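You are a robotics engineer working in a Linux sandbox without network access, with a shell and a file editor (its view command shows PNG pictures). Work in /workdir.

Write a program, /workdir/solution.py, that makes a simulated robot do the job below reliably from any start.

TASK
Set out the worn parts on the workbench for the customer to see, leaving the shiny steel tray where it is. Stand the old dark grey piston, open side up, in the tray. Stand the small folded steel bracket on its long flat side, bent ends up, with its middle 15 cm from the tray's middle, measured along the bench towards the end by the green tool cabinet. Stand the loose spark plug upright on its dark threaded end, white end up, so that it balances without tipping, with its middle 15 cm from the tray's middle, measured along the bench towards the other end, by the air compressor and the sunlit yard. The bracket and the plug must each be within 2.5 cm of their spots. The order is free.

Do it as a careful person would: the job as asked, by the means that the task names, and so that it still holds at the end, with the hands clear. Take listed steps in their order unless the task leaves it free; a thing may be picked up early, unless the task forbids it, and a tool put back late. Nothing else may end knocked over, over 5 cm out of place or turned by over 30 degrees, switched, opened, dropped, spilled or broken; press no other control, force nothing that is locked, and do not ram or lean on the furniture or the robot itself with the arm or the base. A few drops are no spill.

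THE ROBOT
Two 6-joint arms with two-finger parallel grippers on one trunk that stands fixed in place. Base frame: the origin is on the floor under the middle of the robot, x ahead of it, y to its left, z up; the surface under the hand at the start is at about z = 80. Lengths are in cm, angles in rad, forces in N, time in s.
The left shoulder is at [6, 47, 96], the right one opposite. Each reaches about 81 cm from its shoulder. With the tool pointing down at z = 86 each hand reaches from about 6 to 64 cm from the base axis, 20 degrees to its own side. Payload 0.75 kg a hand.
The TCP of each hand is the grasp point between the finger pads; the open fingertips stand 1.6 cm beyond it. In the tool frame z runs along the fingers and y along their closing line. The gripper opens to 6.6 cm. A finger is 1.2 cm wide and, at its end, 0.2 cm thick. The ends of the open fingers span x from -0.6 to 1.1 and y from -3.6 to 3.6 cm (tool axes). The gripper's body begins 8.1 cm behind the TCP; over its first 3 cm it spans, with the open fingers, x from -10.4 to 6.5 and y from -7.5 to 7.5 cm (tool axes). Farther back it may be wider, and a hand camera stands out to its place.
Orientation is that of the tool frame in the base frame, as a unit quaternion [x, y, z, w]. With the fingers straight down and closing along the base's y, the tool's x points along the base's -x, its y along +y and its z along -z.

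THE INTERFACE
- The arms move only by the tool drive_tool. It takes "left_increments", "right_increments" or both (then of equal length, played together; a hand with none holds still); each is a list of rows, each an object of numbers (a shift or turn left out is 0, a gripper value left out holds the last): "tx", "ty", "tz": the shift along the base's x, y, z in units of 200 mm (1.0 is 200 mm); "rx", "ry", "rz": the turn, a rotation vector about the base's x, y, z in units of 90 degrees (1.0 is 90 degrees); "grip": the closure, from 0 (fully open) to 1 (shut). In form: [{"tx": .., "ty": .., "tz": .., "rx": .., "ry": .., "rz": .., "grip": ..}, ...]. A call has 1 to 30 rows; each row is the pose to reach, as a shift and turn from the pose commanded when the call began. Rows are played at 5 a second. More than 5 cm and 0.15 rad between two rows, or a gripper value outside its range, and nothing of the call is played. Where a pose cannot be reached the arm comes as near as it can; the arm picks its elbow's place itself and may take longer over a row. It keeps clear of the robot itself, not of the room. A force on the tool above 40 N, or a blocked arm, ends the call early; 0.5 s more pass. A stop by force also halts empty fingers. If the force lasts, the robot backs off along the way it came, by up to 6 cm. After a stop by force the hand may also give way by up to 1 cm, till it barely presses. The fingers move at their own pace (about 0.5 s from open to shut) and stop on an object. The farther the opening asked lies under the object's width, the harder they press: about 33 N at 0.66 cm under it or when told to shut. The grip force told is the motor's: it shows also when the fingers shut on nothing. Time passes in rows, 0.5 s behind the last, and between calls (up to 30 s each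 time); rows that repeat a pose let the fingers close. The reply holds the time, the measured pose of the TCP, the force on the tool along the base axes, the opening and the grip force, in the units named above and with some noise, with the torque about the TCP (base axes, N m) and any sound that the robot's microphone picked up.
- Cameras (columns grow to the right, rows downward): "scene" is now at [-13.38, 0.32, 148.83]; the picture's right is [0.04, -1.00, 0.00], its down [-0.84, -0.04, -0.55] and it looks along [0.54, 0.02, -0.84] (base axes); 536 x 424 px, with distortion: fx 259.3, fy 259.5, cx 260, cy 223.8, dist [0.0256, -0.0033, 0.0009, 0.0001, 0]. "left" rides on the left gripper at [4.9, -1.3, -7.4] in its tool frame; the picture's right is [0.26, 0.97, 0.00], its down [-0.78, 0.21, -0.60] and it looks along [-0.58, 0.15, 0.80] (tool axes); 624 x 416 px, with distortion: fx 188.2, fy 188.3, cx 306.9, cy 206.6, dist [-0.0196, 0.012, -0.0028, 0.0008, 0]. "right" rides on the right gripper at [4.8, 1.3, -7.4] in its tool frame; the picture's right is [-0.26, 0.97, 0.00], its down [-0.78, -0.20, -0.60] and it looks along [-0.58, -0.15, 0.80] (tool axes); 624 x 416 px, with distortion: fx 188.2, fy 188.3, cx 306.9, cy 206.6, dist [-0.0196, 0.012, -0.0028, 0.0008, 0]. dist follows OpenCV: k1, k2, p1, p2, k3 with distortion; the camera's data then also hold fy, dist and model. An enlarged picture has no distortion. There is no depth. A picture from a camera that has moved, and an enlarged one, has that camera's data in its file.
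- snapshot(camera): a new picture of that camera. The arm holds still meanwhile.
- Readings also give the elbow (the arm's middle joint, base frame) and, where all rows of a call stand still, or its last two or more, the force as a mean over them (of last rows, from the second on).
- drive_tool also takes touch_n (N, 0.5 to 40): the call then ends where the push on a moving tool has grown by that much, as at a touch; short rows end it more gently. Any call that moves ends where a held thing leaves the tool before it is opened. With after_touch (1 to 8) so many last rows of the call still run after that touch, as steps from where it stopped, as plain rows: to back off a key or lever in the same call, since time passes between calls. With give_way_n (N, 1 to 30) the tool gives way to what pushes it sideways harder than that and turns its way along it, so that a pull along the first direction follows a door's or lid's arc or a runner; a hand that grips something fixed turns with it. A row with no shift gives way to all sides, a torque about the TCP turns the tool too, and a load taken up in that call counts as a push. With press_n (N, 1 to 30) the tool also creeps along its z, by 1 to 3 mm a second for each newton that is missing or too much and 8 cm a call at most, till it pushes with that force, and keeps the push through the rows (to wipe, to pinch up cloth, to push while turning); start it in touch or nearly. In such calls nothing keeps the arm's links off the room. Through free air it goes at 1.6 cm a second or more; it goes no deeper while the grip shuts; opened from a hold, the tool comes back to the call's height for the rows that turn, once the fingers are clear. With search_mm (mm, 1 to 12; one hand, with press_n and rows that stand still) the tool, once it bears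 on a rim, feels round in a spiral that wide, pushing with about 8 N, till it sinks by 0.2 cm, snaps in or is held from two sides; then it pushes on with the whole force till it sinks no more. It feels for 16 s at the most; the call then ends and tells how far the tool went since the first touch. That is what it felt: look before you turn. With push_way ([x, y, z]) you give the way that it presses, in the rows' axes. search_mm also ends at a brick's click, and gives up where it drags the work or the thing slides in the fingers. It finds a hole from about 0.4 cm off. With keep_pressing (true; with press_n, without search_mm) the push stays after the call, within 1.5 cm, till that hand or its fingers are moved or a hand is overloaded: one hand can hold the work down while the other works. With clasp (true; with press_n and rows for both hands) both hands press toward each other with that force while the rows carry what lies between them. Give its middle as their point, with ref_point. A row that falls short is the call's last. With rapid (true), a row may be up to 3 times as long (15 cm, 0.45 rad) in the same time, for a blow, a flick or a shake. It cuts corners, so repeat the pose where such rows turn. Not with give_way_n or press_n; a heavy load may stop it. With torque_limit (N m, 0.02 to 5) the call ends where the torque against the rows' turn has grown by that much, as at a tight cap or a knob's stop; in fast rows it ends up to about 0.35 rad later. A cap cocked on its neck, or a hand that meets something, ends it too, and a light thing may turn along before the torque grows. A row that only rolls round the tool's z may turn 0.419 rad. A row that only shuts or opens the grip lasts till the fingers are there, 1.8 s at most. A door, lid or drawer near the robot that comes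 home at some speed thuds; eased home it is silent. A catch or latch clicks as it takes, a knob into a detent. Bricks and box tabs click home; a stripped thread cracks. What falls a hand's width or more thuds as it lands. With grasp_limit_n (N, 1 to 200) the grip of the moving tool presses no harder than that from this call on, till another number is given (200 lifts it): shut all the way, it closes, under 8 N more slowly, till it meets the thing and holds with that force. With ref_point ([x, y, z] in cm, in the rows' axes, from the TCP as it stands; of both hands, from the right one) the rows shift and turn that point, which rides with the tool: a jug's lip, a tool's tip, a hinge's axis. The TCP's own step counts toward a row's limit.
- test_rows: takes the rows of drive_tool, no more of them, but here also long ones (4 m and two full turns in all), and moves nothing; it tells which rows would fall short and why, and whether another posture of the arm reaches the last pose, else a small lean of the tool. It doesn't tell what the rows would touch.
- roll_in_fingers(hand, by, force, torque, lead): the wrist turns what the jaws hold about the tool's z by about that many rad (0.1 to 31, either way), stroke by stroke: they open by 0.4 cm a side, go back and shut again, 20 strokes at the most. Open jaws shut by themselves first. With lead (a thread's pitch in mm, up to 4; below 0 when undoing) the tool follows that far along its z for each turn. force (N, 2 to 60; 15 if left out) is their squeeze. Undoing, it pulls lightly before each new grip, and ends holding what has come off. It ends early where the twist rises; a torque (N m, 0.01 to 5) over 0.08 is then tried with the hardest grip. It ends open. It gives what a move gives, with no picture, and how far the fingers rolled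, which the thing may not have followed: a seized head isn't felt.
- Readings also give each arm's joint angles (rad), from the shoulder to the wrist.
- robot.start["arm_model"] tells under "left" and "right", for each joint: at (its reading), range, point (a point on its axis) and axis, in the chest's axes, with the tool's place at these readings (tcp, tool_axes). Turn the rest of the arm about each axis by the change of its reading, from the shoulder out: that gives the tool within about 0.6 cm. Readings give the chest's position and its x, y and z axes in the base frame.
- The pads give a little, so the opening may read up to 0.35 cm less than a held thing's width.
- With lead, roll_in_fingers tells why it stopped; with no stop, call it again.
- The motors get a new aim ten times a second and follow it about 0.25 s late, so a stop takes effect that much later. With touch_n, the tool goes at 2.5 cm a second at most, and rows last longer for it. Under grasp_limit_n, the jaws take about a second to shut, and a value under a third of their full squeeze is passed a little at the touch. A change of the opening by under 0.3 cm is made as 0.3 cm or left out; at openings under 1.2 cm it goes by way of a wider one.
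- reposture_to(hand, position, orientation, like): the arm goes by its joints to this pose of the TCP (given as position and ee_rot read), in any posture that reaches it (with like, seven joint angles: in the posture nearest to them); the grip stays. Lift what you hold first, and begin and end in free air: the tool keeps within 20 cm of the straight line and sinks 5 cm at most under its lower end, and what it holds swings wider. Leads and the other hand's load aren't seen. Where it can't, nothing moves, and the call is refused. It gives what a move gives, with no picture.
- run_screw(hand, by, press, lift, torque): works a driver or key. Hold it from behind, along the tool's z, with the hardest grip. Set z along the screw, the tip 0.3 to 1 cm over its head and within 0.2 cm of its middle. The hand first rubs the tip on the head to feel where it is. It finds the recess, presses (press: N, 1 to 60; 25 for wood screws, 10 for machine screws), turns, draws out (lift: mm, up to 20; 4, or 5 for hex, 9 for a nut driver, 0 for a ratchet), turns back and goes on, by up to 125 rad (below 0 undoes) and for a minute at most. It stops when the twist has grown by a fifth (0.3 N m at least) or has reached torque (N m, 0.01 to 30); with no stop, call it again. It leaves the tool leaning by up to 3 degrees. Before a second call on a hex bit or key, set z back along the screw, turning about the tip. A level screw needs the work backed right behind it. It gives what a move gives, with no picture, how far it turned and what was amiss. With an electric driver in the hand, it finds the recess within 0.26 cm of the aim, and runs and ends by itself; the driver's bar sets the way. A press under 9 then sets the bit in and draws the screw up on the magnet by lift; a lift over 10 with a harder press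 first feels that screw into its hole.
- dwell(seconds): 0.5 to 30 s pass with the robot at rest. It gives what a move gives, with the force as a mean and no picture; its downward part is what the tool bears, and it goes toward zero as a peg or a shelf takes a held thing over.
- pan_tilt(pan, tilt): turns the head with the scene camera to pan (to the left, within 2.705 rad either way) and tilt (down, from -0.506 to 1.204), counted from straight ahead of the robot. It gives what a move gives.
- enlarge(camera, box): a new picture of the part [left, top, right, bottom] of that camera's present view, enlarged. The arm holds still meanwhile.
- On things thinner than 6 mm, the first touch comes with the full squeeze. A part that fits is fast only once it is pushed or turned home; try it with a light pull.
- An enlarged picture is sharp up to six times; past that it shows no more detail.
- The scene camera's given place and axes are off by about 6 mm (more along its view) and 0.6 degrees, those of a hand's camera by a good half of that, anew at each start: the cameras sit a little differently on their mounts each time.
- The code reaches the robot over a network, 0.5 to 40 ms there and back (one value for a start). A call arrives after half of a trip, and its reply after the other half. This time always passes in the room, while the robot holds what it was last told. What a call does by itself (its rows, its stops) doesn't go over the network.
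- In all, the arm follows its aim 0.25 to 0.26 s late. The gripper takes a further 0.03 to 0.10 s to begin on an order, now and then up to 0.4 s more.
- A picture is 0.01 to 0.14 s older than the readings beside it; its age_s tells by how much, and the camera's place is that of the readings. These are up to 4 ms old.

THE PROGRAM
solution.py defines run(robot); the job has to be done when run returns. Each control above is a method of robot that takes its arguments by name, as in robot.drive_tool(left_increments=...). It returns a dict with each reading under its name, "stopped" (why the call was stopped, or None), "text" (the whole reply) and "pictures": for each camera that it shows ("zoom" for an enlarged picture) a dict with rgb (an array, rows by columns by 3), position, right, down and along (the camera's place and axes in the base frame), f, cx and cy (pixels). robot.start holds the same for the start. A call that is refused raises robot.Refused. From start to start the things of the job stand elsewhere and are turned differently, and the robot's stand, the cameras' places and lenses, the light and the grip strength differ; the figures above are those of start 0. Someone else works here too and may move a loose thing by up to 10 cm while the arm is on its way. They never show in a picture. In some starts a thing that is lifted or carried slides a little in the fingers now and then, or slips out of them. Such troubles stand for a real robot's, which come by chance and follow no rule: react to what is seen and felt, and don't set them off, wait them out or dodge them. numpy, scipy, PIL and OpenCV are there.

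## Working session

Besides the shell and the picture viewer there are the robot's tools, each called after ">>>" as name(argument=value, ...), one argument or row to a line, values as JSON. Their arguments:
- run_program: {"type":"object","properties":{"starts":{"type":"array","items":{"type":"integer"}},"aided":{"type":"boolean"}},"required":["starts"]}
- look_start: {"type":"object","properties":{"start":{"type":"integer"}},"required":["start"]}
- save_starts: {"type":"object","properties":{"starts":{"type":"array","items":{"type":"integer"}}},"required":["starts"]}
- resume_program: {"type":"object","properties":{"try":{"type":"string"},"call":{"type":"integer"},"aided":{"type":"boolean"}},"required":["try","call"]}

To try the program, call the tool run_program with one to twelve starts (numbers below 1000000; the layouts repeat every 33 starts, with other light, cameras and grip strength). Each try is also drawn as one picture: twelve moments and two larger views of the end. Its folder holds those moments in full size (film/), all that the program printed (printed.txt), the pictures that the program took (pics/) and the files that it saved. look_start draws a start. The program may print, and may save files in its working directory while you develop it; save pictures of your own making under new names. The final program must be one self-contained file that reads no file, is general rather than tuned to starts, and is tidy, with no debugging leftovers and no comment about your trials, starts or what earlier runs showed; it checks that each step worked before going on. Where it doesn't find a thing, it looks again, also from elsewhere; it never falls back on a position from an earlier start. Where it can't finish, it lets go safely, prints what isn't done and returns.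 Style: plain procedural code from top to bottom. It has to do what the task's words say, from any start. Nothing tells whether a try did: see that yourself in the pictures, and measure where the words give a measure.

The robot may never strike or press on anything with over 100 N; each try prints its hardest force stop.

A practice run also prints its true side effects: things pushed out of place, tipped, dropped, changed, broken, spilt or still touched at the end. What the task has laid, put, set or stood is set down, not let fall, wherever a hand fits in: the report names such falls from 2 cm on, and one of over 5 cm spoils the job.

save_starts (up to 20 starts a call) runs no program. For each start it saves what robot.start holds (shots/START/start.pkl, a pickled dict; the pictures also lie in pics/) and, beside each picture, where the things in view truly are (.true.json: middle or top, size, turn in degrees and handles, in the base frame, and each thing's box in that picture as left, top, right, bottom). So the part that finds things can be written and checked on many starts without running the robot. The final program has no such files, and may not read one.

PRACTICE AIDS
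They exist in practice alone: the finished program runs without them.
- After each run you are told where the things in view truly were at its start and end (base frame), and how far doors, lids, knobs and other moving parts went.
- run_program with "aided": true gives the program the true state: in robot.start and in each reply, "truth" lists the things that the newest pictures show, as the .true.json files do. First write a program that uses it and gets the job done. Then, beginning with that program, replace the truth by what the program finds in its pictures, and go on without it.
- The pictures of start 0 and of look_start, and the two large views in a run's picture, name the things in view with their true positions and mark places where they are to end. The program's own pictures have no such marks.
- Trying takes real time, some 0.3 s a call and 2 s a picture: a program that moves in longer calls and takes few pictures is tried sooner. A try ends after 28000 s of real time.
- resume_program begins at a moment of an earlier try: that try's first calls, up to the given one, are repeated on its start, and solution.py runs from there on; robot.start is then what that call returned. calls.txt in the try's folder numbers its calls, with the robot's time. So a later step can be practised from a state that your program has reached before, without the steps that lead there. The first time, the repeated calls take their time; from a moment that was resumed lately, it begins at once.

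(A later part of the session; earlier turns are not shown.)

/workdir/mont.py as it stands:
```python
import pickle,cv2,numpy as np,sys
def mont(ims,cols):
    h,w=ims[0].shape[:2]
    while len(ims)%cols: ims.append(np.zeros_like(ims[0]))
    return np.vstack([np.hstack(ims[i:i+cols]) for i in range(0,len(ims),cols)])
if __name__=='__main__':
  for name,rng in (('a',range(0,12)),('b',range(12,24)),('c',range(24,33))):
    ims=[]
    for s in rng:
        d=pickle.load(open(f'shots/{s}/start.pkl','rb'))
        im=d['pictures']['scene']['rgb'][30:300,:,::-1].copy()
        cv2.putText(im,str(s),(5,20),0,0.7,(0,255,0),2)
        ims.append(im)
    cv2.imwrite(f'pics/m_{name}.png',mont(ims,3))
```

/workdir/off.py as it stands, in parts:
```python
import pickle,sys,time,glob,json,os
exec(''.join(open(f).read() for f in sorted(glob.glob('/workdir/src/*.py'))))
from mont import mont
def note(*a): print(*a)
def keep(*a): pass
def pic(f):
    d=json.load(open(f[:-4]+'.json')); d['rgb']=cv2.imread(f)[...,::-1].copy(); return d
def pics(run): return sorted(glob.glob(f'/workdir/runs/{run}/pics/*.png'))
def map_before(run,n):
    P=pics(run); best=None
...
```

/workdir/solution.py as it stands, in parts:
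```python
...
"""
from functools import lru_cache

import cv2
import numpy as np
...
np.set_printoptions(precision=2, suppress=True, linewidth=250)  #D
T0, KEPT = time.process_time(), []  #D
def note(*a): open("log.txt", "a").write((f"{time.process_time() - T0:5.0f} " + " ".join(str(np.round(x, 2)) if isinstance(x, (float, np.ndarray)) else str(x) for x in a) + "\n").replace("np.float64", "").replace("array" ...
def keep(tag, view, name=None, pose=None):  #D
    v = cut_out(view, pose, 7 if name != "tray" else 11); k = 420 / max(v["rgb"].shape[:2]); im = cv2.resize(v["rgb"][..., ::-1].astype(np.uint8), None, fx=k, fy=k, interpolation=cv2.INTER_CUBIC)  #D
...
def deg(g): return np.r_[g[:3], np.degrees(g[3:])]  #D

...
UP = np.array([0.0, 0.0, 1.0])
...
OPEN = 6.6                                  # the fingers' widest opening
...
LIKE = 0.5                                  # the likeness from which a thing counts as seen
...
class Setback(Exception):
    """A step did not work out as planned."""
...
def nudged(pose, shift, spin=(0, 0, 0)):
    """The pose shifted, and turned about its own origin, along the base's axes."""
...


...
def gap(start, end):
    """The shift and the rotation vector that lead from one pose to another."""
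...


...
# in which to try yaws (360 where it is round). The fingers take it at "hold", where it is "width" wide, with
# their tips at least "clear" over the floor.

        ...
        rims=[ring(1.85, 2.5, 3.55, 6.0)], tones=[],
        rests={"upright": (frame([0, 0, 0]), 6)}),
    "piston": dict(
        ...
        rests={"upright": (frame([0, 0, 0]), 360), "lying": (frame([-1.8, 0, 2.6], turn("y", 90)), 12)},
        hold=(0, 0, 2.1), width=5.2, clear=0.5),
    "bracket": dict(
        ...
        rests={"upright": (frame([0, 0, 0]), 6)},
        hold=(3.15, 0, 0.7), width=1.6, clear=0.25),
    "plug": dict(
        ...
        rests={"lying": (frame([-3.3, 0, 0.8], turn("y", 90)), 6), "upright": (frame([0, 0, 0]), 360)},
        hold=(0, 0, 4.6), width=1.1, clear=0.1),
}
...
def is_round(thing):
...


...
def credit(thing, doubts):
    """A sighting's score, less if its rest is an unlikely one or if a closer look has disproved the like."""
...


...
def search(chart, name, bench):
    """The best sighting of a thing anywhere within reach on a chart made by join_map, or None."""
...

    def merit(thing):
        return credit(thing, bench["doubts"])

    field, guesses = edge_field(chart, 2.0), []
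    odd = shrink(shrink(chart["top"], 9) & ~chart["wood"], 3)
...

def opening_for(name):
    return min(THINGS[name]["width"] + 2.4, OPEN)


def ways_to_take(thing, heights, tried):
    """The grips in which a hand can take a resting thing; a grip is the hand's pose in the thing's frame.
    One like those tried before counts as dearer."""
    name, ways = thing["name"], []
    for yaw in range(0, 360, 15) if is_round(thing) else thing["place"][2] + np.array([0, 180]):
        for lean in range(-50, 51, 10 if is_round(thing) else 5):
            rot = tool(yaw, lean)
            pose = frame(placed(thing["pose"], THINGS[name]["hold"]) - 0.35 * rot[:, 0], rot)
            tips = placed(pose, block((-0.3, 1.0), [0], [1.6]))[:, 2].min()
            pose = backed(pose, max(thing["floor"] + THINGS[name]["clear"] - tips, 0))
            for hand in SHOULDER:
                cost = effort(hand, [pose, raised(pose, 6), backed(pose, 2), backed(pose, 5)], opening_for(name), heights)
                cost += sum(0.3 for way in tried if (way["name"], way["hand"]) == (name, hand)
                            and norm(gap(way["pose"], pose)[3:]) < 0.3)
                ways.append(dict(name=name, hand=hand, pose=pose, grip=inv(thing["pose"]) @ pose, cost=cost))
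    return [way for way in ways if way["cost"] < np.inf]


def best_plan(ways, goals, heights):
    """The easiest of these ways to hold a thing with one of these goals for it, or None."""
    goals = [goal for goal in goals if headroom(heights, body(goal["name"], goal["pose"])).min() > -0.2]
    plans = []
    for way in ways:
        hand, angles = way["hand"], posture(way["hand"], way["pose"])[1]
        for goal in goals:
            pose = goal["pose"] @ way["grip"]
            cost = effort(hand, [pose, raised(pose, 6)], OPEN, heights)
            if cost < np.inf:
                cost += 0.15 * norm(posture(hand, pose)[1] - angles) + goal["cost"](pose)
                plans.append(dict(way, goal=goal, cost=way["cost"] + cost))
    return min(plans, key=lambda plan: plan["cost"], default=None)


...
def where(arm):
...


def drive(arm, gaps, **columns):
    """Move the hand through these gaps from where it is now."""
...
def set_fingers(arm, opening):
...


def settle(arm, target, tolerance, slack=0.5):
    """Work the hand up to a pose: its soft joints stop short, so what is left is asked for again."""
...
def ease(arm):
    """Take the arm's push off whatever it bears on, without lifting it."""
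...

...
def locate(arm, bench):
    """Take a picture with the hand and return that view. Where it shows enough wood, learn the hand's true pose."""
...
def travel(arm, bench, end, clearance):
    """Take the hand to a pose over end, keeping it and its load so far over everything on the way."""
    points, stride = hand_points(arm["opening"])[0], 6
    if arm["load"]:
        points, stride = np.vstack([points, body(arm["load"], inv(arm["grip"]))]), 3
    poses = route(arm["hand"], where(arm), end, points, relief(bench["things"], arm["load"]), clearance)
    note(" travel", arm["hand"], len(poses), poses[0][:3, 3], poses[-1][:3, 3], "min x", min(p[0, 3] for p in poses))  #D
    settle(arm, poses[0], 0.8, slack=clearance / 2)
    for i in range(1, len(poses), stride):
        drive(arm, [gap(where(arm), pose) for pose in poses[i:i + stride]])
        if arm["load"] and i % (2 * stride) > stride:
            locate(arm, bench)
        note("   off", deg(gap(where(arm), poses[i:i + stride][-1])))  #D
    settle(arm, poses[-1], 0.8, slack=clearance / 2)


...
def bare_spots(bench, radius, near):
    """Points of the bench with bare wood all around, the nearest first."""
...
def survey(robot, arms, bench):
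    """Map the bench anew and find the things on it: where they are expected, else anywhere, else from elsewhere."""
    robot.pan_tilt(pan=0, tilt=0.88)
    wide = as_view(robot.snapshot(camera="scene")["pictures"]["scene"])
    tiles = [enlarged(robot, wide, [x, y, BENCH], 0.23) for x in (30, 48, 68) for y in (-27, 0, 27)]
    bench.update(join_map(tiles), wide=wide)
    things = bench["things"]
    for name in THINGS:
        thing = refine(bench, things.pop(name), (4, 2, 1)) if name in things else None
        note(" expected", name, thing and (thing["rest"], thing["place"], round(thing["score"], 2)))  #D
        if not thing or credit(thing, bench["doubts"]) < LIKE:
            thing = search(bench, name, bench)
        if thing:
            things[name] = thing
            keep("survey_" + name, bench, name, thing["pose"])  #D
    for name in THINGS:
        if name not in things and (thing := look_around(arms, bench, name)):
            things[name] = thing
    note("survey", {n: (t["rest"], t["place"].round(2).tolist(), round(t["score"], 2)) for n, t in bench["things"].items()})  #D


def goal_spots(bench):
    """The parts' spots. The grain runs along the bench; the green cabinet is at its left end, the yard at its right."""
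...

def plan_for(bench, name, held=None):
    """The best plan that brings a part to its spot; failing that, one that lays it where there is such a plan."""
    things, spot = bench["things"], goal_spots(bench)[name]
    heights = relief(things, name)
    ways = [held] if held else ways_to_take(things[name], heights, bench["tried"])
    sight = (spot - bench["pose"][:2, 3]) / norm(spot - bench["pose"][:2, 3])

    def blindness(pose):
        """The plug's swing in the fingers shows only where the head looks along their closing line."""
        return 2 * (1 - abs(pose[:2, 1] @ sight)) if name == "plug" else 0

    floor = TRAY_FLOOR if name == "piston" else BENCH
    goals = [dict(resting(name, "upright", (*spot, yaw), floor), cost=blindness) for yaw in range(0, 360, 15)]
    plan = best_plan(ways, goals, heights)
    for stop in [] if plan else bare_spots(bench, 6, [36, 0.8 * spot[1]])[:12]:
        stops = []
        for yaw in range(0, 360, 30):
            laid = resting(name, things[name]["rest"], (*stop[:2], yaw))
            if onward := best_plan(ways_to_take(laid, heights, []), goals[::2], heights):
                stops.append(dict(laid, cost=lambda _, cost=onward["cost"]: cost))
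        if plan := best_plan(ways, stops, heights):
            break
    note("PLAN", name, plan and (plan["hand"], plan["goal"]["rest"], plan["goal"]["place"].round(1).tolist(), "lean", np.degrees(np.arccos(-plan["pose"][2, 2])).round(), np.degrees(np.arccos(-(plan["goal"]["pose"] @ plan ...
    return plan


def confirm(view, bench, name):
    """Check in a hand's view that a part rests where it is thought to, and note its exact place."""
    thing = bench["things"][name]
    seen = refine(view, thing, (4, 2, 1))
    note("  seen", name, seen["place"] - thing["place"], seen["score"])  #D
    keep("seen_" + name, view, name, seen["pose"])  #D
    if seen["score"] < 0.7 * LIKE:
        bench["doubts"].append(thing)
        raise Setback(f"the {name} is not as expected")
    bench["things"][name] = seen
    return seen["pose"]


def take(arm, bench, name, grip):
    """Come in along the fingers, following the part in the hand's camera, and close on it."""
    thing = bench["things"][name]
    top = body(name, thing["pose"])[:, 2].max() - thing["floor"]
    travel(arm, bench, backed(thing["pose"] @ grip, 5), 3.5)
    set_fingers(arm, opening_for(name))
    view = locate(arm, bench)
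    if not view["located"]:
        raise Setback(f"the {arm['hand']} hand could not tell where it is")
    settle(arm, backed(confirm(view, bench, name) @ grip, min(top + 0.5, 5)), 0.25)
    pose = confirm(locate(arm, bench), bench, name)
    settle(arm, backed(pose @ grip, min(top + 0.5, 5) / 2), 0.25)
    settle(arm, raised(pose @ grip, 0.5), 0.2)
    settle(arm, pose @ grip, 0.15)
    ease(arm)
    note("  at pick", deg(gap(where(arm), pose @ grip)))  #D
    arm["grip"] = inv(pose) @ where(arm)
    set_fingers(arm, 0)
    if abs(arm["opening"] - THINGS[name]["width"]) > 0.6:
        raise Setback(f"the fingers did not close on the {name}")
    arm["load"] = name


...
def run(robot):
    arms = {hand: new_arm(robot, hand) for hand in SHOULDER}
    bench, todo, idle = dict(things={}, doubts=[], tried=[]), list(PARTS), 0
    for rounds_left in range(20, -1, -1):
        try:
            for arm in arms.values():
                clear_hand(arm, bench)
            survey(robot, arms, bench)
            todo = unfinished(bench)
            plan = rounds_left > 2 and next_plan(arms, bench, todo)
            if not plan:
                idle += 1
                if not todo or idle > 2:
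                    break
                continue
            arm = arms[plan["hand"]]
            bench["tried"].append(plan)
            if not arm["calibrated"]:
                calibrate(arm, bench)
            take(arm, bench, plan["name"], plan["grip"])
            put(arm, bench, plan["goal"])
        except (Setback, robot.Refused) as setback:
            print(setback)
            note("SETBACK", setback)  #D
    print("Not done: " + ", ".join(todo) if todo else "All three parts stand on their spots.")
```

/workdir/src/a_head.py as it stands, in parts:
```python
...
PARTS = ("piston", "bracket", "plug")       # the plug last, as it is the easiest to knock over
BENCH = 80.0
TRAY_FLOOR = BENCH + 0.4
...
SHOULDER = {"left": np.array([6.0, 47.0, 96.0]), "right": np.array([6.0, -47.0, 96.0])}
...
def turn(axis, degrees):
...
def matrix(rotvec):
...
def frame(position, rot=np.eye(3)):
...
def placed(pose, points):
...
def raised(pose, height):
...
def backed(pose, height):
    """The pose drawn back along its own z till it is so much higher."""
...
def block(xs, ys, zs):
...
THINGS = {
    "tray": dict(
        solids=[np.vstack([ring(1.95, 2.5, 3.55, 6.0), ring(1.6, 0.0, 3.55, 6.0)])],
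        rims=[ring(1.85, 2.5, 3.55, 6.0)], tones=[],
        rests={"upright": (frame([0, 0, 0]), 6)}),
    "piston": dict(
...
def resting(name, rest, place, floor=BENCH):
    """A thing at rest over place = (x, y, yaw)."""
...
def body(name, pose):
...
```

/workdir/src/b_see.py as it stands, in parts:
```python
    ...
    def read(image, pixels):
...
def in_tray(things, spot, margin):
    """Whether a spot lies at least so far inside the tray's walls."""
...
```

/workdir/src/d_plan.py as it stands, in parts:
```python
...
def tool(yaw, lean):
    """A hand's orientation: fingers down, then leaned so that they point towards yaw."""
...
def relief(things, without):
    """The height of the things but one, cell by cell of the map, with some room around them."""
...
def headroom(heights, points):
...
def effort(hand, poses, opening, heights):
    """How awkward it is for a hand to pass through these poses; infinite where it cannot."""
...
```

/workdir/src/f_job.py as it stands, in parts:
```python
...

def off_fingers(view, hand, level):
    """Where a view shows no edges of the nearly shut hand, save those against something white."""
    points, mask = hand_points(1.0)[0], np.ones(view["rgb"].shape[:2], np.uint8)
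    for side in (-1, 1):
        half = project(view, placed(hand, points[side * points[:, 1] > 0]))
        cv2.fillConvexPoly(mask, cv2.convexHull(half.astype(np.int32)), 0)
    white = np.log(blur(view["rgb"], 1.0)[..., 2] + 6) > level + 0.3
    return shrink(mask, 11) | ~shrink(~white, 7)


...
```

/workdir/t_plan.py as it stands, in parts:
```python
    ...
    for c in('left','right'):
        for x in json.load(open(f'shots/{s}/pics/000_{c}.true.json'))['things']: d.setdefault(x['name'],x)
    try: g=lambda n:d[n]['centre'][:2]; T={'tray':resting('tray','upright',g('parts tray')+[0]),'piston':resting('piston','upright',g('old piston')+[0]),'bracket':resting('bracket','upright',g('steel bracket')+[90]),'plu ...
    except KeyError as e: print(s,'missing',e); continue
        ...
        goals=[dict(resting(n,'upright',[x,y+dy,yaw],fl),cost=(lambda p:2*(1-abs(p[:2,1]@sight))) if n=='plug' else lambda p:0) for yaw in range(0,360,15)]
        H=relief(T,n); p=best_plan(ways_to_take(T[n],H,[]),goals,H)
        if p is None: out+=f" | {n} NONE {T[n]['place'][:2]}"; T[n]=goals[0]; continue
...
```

```bash
cd /workdir && cat > t_plan3.py <<'E'
exec(open('off.py').read())
def ways(thing,heights,twists,opening,backs,rolls=(0,)):
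    name=thing['name']
    for twist in twists:
      for yaw in thing["place"][2] + twist+np.array([0, 180]):
        for lean in range(-50, 51, 10):
          for roll in rolls:
            rot = tool(yaw, lean); ax=turn('z',yaw)[:,0]; rot=matrix(np.radians(roll)*ax)@rot
            pose = frame(placed(thing["pose"], THINGS[name]["hold"]) - 0.35 * rot[:, 0], rot)
            tips = placed(pose, block((-0.3, 1.0), (-opening/2,opening/2), [1.6]))[:, 2].min()
            for b in backs:
              p = backed(pose, max(thing["floor"] + THINGS[name]["clear"] - tips, 0)+b)
              for hand in SHOULDER:
                if effort(hand, [p, raised(p, 6), backed(p, 2), backed(p, 5)], opening, heights)<np.inf: return True
    return False
rng=np.random.default_rng(0)
name,rest=sys.argv[1].split(':'); w=THINGS[name]['width']
V={'now':((0,),min(w+2.4,6.6),(0,)),'narrow':((0,),min(w+1.6,6.6),(0,)),'tw25':((0,-25,25),min(w+1.9,6.6),(0,)),'tw40':((0,-20,20,-40,40),min(w+1.9,6.6),(0,)),'tw25+back':((0,-25,25),min(w+1.9,6.6),(0,1.0))}
R={k:0 for k in V}; N=0; bad=[]
for s in range(33):
    d={x['name']:x for c in ('left','right','scene') for x in json.load(open(f'shots/{s}/pics/000_{c}.true.json'))['things']}
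    tray=np.array(d['parts tray']['centre'][:2]); G={'piston':tray,'bracket':tray+[0,15],'plug':tray-[0,15]}
    a=np.array(d[{'plug':'old spark plug','bracket':'steel bracket','piston':'old piston'}[name]]['centre'][:2])
    T={'tray':resting('tray','upright',(*tray,0))}
    for n in PARTS[:PARTS.index(name)]: T[n]=resting(n,'upright',(*G[n],135),TRAY_FLOOR if n=='piston' else BENCH)
    H=relief(T,name)
    for k in range(6):
        while True:
            p=a+(G[name]-a)*rng.uniform(0,1.1)+rng.normal(0,2.5,2)
            t=resting(name,rest,(*p,rng.uniform(0,360)),TRAY_FLOOR if in_tray(T,p,0) else BENCH)
            if headroom(H,body(name,t['pose'])).min()>-0.2: break
        N+=1
        for key,v in V.items(): ok=ways(t,H,*v); R[key]+=not ok
        if not ok: bad.append((np.r_[p-tray,t['place'][2]].round().tolist(),round(norm(p-SHOULDER['right' if name=='plug' else 'left'][:2]))))
print(name,N,R,bad[:8])
E
(python t_plan3.py plug:lying; python t_plan3.py piston:lying) & python t_plan3.py bracket:upright; wait
```

```text
plug 198 {'now': 19, 'narrow': 17, 'tw25': 6, 'tw40': 3, 'tw25+back': 3} [([5.0, -16.0, 311.0], 69), ([4.0, -12.0, 317.0], 69), ([-4.0, -5.0, 183.0], 51)]
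bracket 198 {'now': 20, 'narrow': 17, 'tw25': 7, 'tw40': 7, 'tw25+back': 5} [([-6.0, 10.0, 353.0], 55), ([1.0, 14.0, 70.0], 71), ([-1.0, 7.0, 293.0], 71), ([7.0, 12.0, 207.0], 73), ([-1.0, 11.0, 336.0], 70)]
piston 198 {'now': 29, 'narrow': 29, 'tw25': 13, 'tw40': 9, 'tw25+back': 5} [([1.0, 3.0, 155.0], 72), ([-1.0, 2.0, 296.0], 77), ([1.0, -3.0, 274.0], 75), ([-1.0, 4.0, 100.0], 58), ([-5.0, -3.0, 4.0], 61)]
```

```bash
cd /workdir && cat > ed.py <<'E'
def sub(f, old, new):
    s=open(f).read(); assert s.count(old)==1, (f, old, s.count(old)); open(f,'w').write(s.replace(old,new))
def cut(f, a, b, new):
    s=open(f).read(); i=s.index(a); j=s.index(b,i) if b else len(s); open(f,'w').write(s[:i]+new+s[j:])
a,b,c,d,e,f=('/workdir/src/'+n+'.py' for n in ('a_head','b_see','c_reg','d_plan','e_move','f_job'))
E
python - <<'E'
exec(open('/workdir/ed.py').read())
sub(a,'T0, KEPT = time.process_time(), []  #D\n','T0, KEPT = time.process_time(), []  #D\nDEV = dict()  #D\n')
sub(a,'width=5.2, clear=0.5','width=5.2, clear=(0.5, 2.0), sure=0.68')
sub(a,'width=1.6, clear=0.25','width=1.6, clear=(0.25, 0.9), sure=0.6')
sub(a,'width=1.1, clear=0.1','width=1.1, clear=(0.1,), sure=0.5')
sub(a,'''rests={"upright": (frame([0, 0, 0]), 6)}),''','''rests={"upright": (frame([0, 0, 0]), 6)}, sure=0.7),''')
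sub(a,'''# their tips at least "clear" over the floor.''','''# their tips at least "clear" over the floor (the usual height first). From a likeness of "sure" on, a thing that
# is seen where it was expected is not searched for elsewhere.''')
sub(b,'''    def merit(thing):
        return credit(thing, bench["doubts"])
''','''    def merit(thing):
        on_wall = in_tray(bench["things"], thing["place"][:2], -1) != in_tray(bench["things"], thing["place"][:2], 0.4)
        return credit(thing, bench["doubts"]) - on_wall
''')
cut(d,'def opening_for(','def best_plan(','''def opening_for(name):
    return min(THINGS[name]["width"] + 2.0, OPEN)


def ways_to_take(thing, heights, tried=(), awkward=False):
    """The ways in which a hand can take a resting thing; those like one tried before count as dearer. "approach"
    is the hand's pose in the thing's frame before the fingers close, "grip" after. They differ in the awkward
    ways, where the fingers come askew and turn the thing into line."""
    name, kind, ways = thing["name"], THINGS[thing["name"]], []
    hold = frame(placed(thing["pose"], kind["hold"]))
    yaws = range(0, 360, 15) if is_round(thing) else thing["place"][2] + np.array([0, 180])
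    leans = range(-50, 51, 10 if is_round(thing) or awkward else 5)
    skews = (0, -18, 18, -35, 35) if awkward and not is_round(thing) else (0,)
    if DEV.get("skew") and tried != () and not is_round(thing): skews = (-DEV["skew"], DEV["skew"])  #D
    for yaw, lean, skew, clear in product(yaws, leans, skews, kind["clear"] if awkward else kind["clear"][:1]):
        rot = tool(yaw + skew, lean)
        pose = frame(hold[:3, 3] - 0.35 * rot[:, 0], rot)
        tips = placed(pose, block((-0.3, 1.0), [0], [1.6]))[:, 2].min()
        pose = backed(pose, max(thing["floor"] + clear - tips, 0))
        in_line = nudged(hold, 0, np.radians(skew) * UP) @ inv(hold) @ thing["pose"]
        for hand in SHOULDER:
            cost = effort(hand, [pose, raised(pose, 6), backed(pose, 2), backed(pose, 5)], opening_for(name), heights)
            if cost < np.inf:
                repeats = sum((way["name"], way["hand"]) == (name, hand) and norm(gap(way["pose"], pose)[3:]) < 0.3
                              for way in tried)
                ways.append(dict(name=name, hand=hand, pose=pose, approach=inv(thing["pose"]) @ pose,
                                 grip=inv(in_line) @ pose, cost=cost + abs(skew) / 15 + clear + 0.3 * repeats))
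    return ways


''')
sub(a,'from functools import lru_cache\n','from functools import lru_cache\nfrom itertools import product\n')
sub(f,'''        if not thing or credit(thing, bench["doubts"]) < LIKE:
            thing = search(bench, name, bench)
''','''        if not thing or credit(thing, bench["doubts"]) < THINGS[name]["sure"]:
            thing = search(bench, name, bench)
        if name in DEV.get("blind", []): DEV["blind"].remove(name); thing = None  #D
''')
cut(f,'def plan_for(','def confirm(','''def plan_for(bench, name, held=None):
    """The best plan that brings a part to its spot; failing that, one that lays it where there is such a plan."""
    thing, spot, heights = bench["things"][name], goal_spots(bench)[name], relief(bench["things"], name)
    sight = (spot - bench["pose"][:2, 3]) / norm(spot - bench["pose"][:2, 3])

    def blindness(pose):
        """The plug's swing in the fingers shows only where the head looks along their closing line."""
        return 2 * (1 - abs(pose[:2, 1] @ sight)) if name == "plug" else 0

    @lru_cache
    def stopovers(x, y):
        poses = [resting(name, thing["rest"], (x, y, yaw)) for yaw in range(0, 360, 30)]
        onward = [best_plan(ways_to_take(pose, heights), goals[::2], heights) for pose in poses]
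        return [dict(pose, cost=lambda _, cost=plan["cost"]: cost) for pose, plan in zip(poses, onward) if plan]

    floor = TRAY_FLOOR if name == "piston" else BENCH
    goals = [dict(resting(name, "upright", (*spot, yaw), floor), cost=blindness) for yaw in range(0, 360, 15)]
    for awkward in (False, True):
        ways = [held] if held else ways_to_take(thing, heights, bench["tried"], awkward)
        plan = best_plan(ways, goals, heights)
        for x, y, _ in bare_spots(bench, 6, [36, 0.8 * spot[1]])[:12] if ways else []:
            plan = plan or best_plan(ways, stopovers(x, y), heights)
        note("PLAN", name, awkward, plan and (plan["hand"], plan["goal"]["rest"], plan["goal"]["place"].round(1).tolist(), "lean", np.degrees(np.arccos(-plan["pose"][2, 2])).round(), np.degrees(np.arccos(-(plan["goal"]["pose"] @ plan["grip"])[2, 2])).round(), round(plan["cost"], 2)))  #D
        if plan:
            return plan
    return None


''')
cut(f,'def take(','def off_fingers(','''def take(arm, bench, plan):
    """Come in along the fingers, following the part in the hand's camera, and close on it."""
    name, thing = plan["name"], bench["things"][plan["name"]]
    above = min(body(name, thing["pose"])[:, 2].max() - thing["floor"] + 0.5, 5)
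    travel(arm, bench, backed(plan["pose"], 5), 3.5)
    set_fingers(arm, opening_for(name))
    view = locate(arm, bench)
    if not view["located"]:
        raise Setback(f"the {arm['hand']} hand could not tell where it is")
    settle(arm, backed(confirm(view, bench, name) @ plan["approach"], above), 0.25)
    target = confirm(locate(arm, bench), bench, name) @ plan["approach"]
    settle(arm, backed(target, above / 2), 0.25)
    settle(arm, raised(target, 0.5), 0.2)
    settle(arm, target, 0.15)
    ease(arm)
    note("  at pick", deg(gap(where(arm), target)))  #D
    arm["grip"] = plan["grip"] @ inv(target) @ where(arm)
    set_fingers(arm, 0)
    if abs(arm["opening"] - THINGS[name]["width"]) > 0.6:
        raise Setback(f"the fingers did not close on the {name}")
    arm["load"] = name


''')
sub(f,'take(arm, bench, plan["name"], plan["grip"])','take(arm, bench, plan)')
sub(e,'''    for i in range(1, len(poses), stride):
''','''    drop_at = np.random.default_rng(int(1000 * arm["read"][0, 3])).choice(range(1, len(poses), stride))  #D
    for i in range(1, len(poses), stride):
        if arm["load"] in DEV.get("drop", []) and i == drop_at: DEV["drop"].remove(arm["load"]); note("DROP"); n = arm["load"]; arm["load"] = None; drive(arm, [gap(where(arm), pose) for pose in poses[i:i + stride]], grip=1 - (THINGS[n]["width"] + 0.4) / OPEN); arm["load"] = n; set_fingers(arm, 0)  #D
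''')
E
cat > build.py <<'E'
import glob,sys
src=''.join(open(f).read() for f in sorted(glob.glob('/workdir/src/*.py')))
if 'final' in sys.argv:
    src=''.join(l for l in src.splitlines(True) if not l.rstrip().endswith('#D'))
elif len(sys.argv)>1:
    src=src.replace('DEV = dict()','DEV = dict(%s)'%sys.argv[1])
compile(src,'solution.py','exec'); open('/workdir/solution.py','w').write(src); print(src.count('\n'),'lines')
E
sed -i 's/ways_to_take(T\[n\],H,\[\])/ways_to_take(T[n],H)/' t_plan.py; python t_plan.py 3 18 24; python build.py 'drop=["piston","bracket","plug"]'
```

```text
3 | l 2.7 l40>l40 dx0 h6 s0.9 | l 1.2 l15>l15 dx0 h3 s0.5 | r 2.8 l-20>l70 dx-0 h3 s0.7 1
18 | r 3.1 l40>l40 dx0 h6 s1.0 | l 1.6 l30>l30 dx0 h3 s0.6 | r 1.7 l-25>l65 dx-0 h3 s0.3 1
24 | l 3.2 l40>l40 dx0 h6 s1.0 | l 1.2 l20>l20 dx0 h3 s0.5 | r 3.3 l-20>l70 dx0 h3 s0.7 1
1008 lines
```

>>> run_program(
  starts=[60,61,62,63,64,65],
)

```text
start 60: the program ran to its end; ended at 321 s after 301 calls; force stops 0; side effects: none; picture: runs/012_start60/film.png
truly, at the start (base frame, cm): old piston middle [27.2, -12.4, 81.8], turned -150.0 degrees; bolt dish top [52.0, -15.4, 80.4], turned -90.0 degrees; steel bracket middle [34.7, 14.0, 81.0], turned -90.0 degrees; workbench top [73.0, 12.5, 80.0], turned -90.0 degrees; old spark plug middle [36.4, -18.0, 80.8], turned -90.0 degrees; parts tray middle [52.0, -15.4, 81.2], turned -90.0 degrees; right bench drawer middle [38.9, -12.5, 67.0], slid to 0.0 (shut 0.0, open 34.0)
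truly, at the end (base frame, cm): old piston middle [51.8, -10.6, 82.2], turned -105.0 degrees; bolt dish top [52.0, -15.3, 80.4], turned -90.0 degrees; steel bracket middle [51.9, -0.3, 81.0], turned -61.0 degrees; workbench top [73.0, 12.5, 80.0], turned -90.0 degrees; old spark plug middle [51.7, -30.4, 83.3], turned -16.0 degrees; left bench drawer middle [38.9, 40.5, 67.0], slid to 0.0 (shut 0.0, open 34.0)
truly, parts that move: right bench drawer slides from 0 (shut) to 340 (open) mm: 0 at the start, 0 to 0 on the way, 0 at the end; left bench drawer slides from 0 (shut) to 340 (open) mm: 0 at the start, 0 to 0 on the way, 0 at the end
the piston slipped out of the fingers
the bracket slipped out of the fingers
the plug slipped out of the fingers
Not done: piston

start 61: the program ran to its end; ended at 477 s after 421 calls; force stops 0; side effects: none; picture: runs/012_start61/film.png
truly, at the start (base frame, cm): old piston middle [24.7, 0.6, 81.8], turned 50.0 degrees; bolt dish top [58.8, 1.8, 80.4], turned -90.0 degrees; steel bracket middle [25.5, 12.0, 81.0], turned -90.0 degrees; workbench top [73.0, 17.5, 80.0], turned -90.0 degrees; old spark plug middle [36.4, -13.0, 80.8], turned -90.0 degrees; right bench drawer middle [38.9, -7.5, 67.0], slid to 0.0 (shut 0.0, open 34.0); parts tray middle [58.8, 1.8, 81.2], turned -90.0 degrees; spark plug middle [65.0, 47.0, 91.2], turned -90.0 degrees; left bench drawer middle [38.9, 45.5, 67.0], slid to 0.0 (shut 0.0, open 34.0)
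truly, at the end (base frame, cm): old piston middle [58.5, 1.6, 82.2], turned 32.0 degrees; bolt dish top [58.8, 1.8, 80.4], turned -90.0 degrees; steel bracket middle [58.7, 17.0, 81.0], turned -44.0 degrees; workbench top [73.0, 17.5, 80.0], turned -90.0 degrees; old spark plug middle [58.8, -13.1, 83.3], turned 105.0 degrees; left bench drawer middle [38.9, 45.5, 67.0], slid to 0.0 (shut 0.0, open 34.0)
truly, parts that move: right bench drawer slides from 0 (shut) to 340 (open) mm: 0 at the start, 0 to 0 on the way, 0 at the end; left bench drawer slides from 0 (shut) to 340 (open) mm: 0 at the start, 0 to 0 on the way, 0 at the end
the piston slipped out of the fingers
the bracket slipped out of the fingers
the plug slipped out of the fingers
All three parts stand on their spots.

start 62: the program ran to its end; ended at 393 s after 357 calls; force stops 0; side effects: none; picture: runs/012_start62/film.png
truly, at the start (base frame, cm): old piston middle [25.4, -3.3, 81.8], turned -164.0 degrees; bolt dish top [51.0, -5.8, 80.4], turned -90.0 degrees; steel bracket middle [24.8, 10.9, 81.0], turned -90.0 degrees; workbench top [73.0, 17.5, 80.0], turned -90.0 degrees; old spark plug middle [36.4, -13.0, 80.8], turned -90.0 degrees; parts tray middle [51.0, -5.8, 81.2], turned -90.0 degrees; right bench drawer middle [38.9, -7.5, 67.0], slid to 0.0 (shut 0.0, open 34.0)
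truly, at the end (base frame, cm): old piston middle [50.7, -6.1, 82.2], turned -138.0 degrees; bolt dish top [51.0, -5.8, 80.4], turned -90.0 degrees; steel bracket middle [51.2, 9.0, 81.0], turned -43.0 degrees; workbench top [73.0, 17.5, 80.0], turned -90.0 degrees; old spark plug middle [50.9, -20.5, 83.3], turned 59.0 degrees; left bench drawer middle [38.9, 45.5, 67.0], slid to 0.0 (shut 0.0, open 34.0)
truly, parts that move: right bench drawer slides from 0 (shut) to 340 (open) mm: 0 at the start, 0 to 0 on the way, 0 at the end; left bench drawer slides from 0 (shut) to 340 (open) mm: 0 at the start, 0 to 0 on the way, 0 at the end
the piston is not as expected
the piston slipped out of the fingers
the bracket slipped out of the fingers
the plug slipped out of the fingers
All three parts stand on their spots.

start 63: the program ran to its end; ended at 500 s after 433 calls; force stops 0; side effects: none; picture: runs/012_start63/film.png
truly, at the start (base frame, cm): old piston middle [39.0, -4.7, 81.8], turned 9.0 degrees; bolt dish top [56.6, -3.8, 80.4], turned -90.0 degrees; steel bracket middle [41.7, 5.4, 81.0], turned -90.0 degrees; workbench top [73.0, 17.5, 80.0], turned -90.0 degrees; old spark plug middle [36.4, -13.0, 80.8], turned -90.0 degrees; parts tray middle [56.6, -3.8, 81.2], turned -90.0 degrees; right bench drawer middle [38.9, -7.5, 67.0], slid to 0.0 (shut 0.0, open 34.0)
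truly, at the end (base frame, cm): old piston middle [56.6, -3.6, 82.2], turned -74.0 degrees; bolt dish top [56.6, -3.8, 80.4], turned -90.0 degrees; steel bracket middle [56.8, 10.9, 81.0], turned -47.0 degrees; workbench top [73.0, 17.5, 80.0], turned -90.0 degrees; old spark plug middle [56.5, -18.7, 83.3], turned 164.0 degrees; left bench drawer middle [38.9, 45.5, 67.0], slid to 0.0 (shut 0.0, open 34.0)
truly, parts that move: right bench drawer slides from 0 (shut) to 340 (open) mm: 0 at the start, 0 to 0 on the way, 0 at the end; left bench drawer slides from 0 (shut) to 340 (open) mm: 0 at the start, 0 to 0 on the way, 0 at the end
the piston slipped out of the fingers
the piston is not as expected
the bracket slipped out of the fingers
the plug slipped out of the fingers
All three parts stand on their spots.

start 64: the program ran to its end; ended at 399 s after 337 calls; force stops 0; side effects: none; picture: runs/012_start64/film.png
truly, at the start (base frame, cm): old piston middle [28.9, -3.3, 81.8], turned 152.0 degrees; bolt dish top [56.9, -9.1, 80.4], turned -90.0 degrees; steel bracket middle [39.7, -1.8, 81.0], turned -90.0 degrees; workbench top [73.0, 12.5, 80.0], turned -90.0 degrees; old spark plug middle [36.4, -18.0, 80.8], turned -90.0 degrees; parts tray middle [56.9, -9.1, 81.2], turned -90.0 degrees; right bench drawer middle [38.9, -12.5, 67.0], slid to 0.0 (shut 0.0, open 34.0)
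truly, at the end (base frame, cm): old piston middle [57.1, -9.0, 82.2], turned 109.0 degrees; bolt dish top [56.9, -9.1, 80.4], turned -90.0 degrees; steel bracket middle [57.0, 5.9, 81.0], turned -61.0 degrees; workbench top [73.0, 12.5, 80.0], turned -90.0 degrees; old spark plug middle [56.8, -24.1, 83.3], turned 61.0 degrees; left bench drawer middle [38.9, 40.5, 67.0], slid to 0.0 (shut 0.0, open 34.0)
truly, parts that move: right bench drawer slides from 0 (shut) to 340 (open) mm: 0 at the start, 0 to 0 on the way, 0 at the end; left bench drawer slides from 0 (shut) to 340 (open) mm: 0 at the start, 0 to 0 on the way, 0 at the end
the piston slipped out of the fingers
the bracket slipped out of the fingers
the plug slipped out of the fingers
All three parts stand on their spots.

start 65: the program ran to its end; ended at 431 s after 380 calls; force stops 0; side effects: none; picture: runs/012_start65/film.png
truly, at the start (base frame, cm): old piston middle [38.0, -4.8, 81.8], turned -166.0 degrees; bolt dish top [48.8, 2.7, 80.4], turned -90.0 degrees; steel bracket middle [25.7, 10.9, 81.0], turned -90.0 degrees; workbench top [73.0, 17.5, 80.0], turned -90.0 degrees; old spark plug middle [36.4, -13.0, 80.8], turned -90.0 degrees; parts tray middle [48.8, 2.7, 81.2], turned -90.0 degrees; right bench drawer middle [38.9, -7.5, 67.0], slid to 0.0 (shut 0.0, open 34.0); spark plug middle [65.0, 47.0, 91.2], turned -90.0 degrees; left bench drawer middle [38.9, 45.5, 67.0], slid to 0.0 (shut 0.0, open 34.0)
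truly, at the end (base frame, cm): old piston middle [48.7, 2.6, 82.2], turned 76.0 degrees; bolt dish top [48.8, 2.7, 80.4], turned -90.0 degrees; steel bracket middle [48.9, 17.3, 81.0], turned -59.0 degrees; workbench top [73.0, 17.5, 80.0], turned -90.0 degrees; old spark plug middle [48.6, -12.3, 83.3], turned -180.0 degrees; left bench drawer middle [38.9, 45.5, 67.0], slid to 0.0 (shut 0.0, open 34.0)
truly, parts that move: right bench drawer slides from 0 (shut) to 340 (open) mm: 0 at the start, 0 to 0 on the way, 0 at the end; left bench drawer slides from 0 (shut) to 340 (open) mm: 0 at the start, 0 to 0 on the way, 0 at the end
the piston is not as expected
the piston slipped out of the fingers
solution.py:817: RuntimeWarning: invalid value encountered in arccos
  note("PLAN", name, awkward, plan and (plan["hand"], plan["goal"]["rest"], plan["goal"]["place"].round(1).tolist(), "lean", np.degrees(np.arccos(-plan["pose"][2, 2])).round(), np.degrees(np.arccos(-(plan["goal"]["pose"] @ plan["grip"])[2, 2])).round(), round(plan["cost"], 2)))  #D
the bracket slipped out of the fingers
the plug slipped out of the fingers
All three parts stand on their spots.
```

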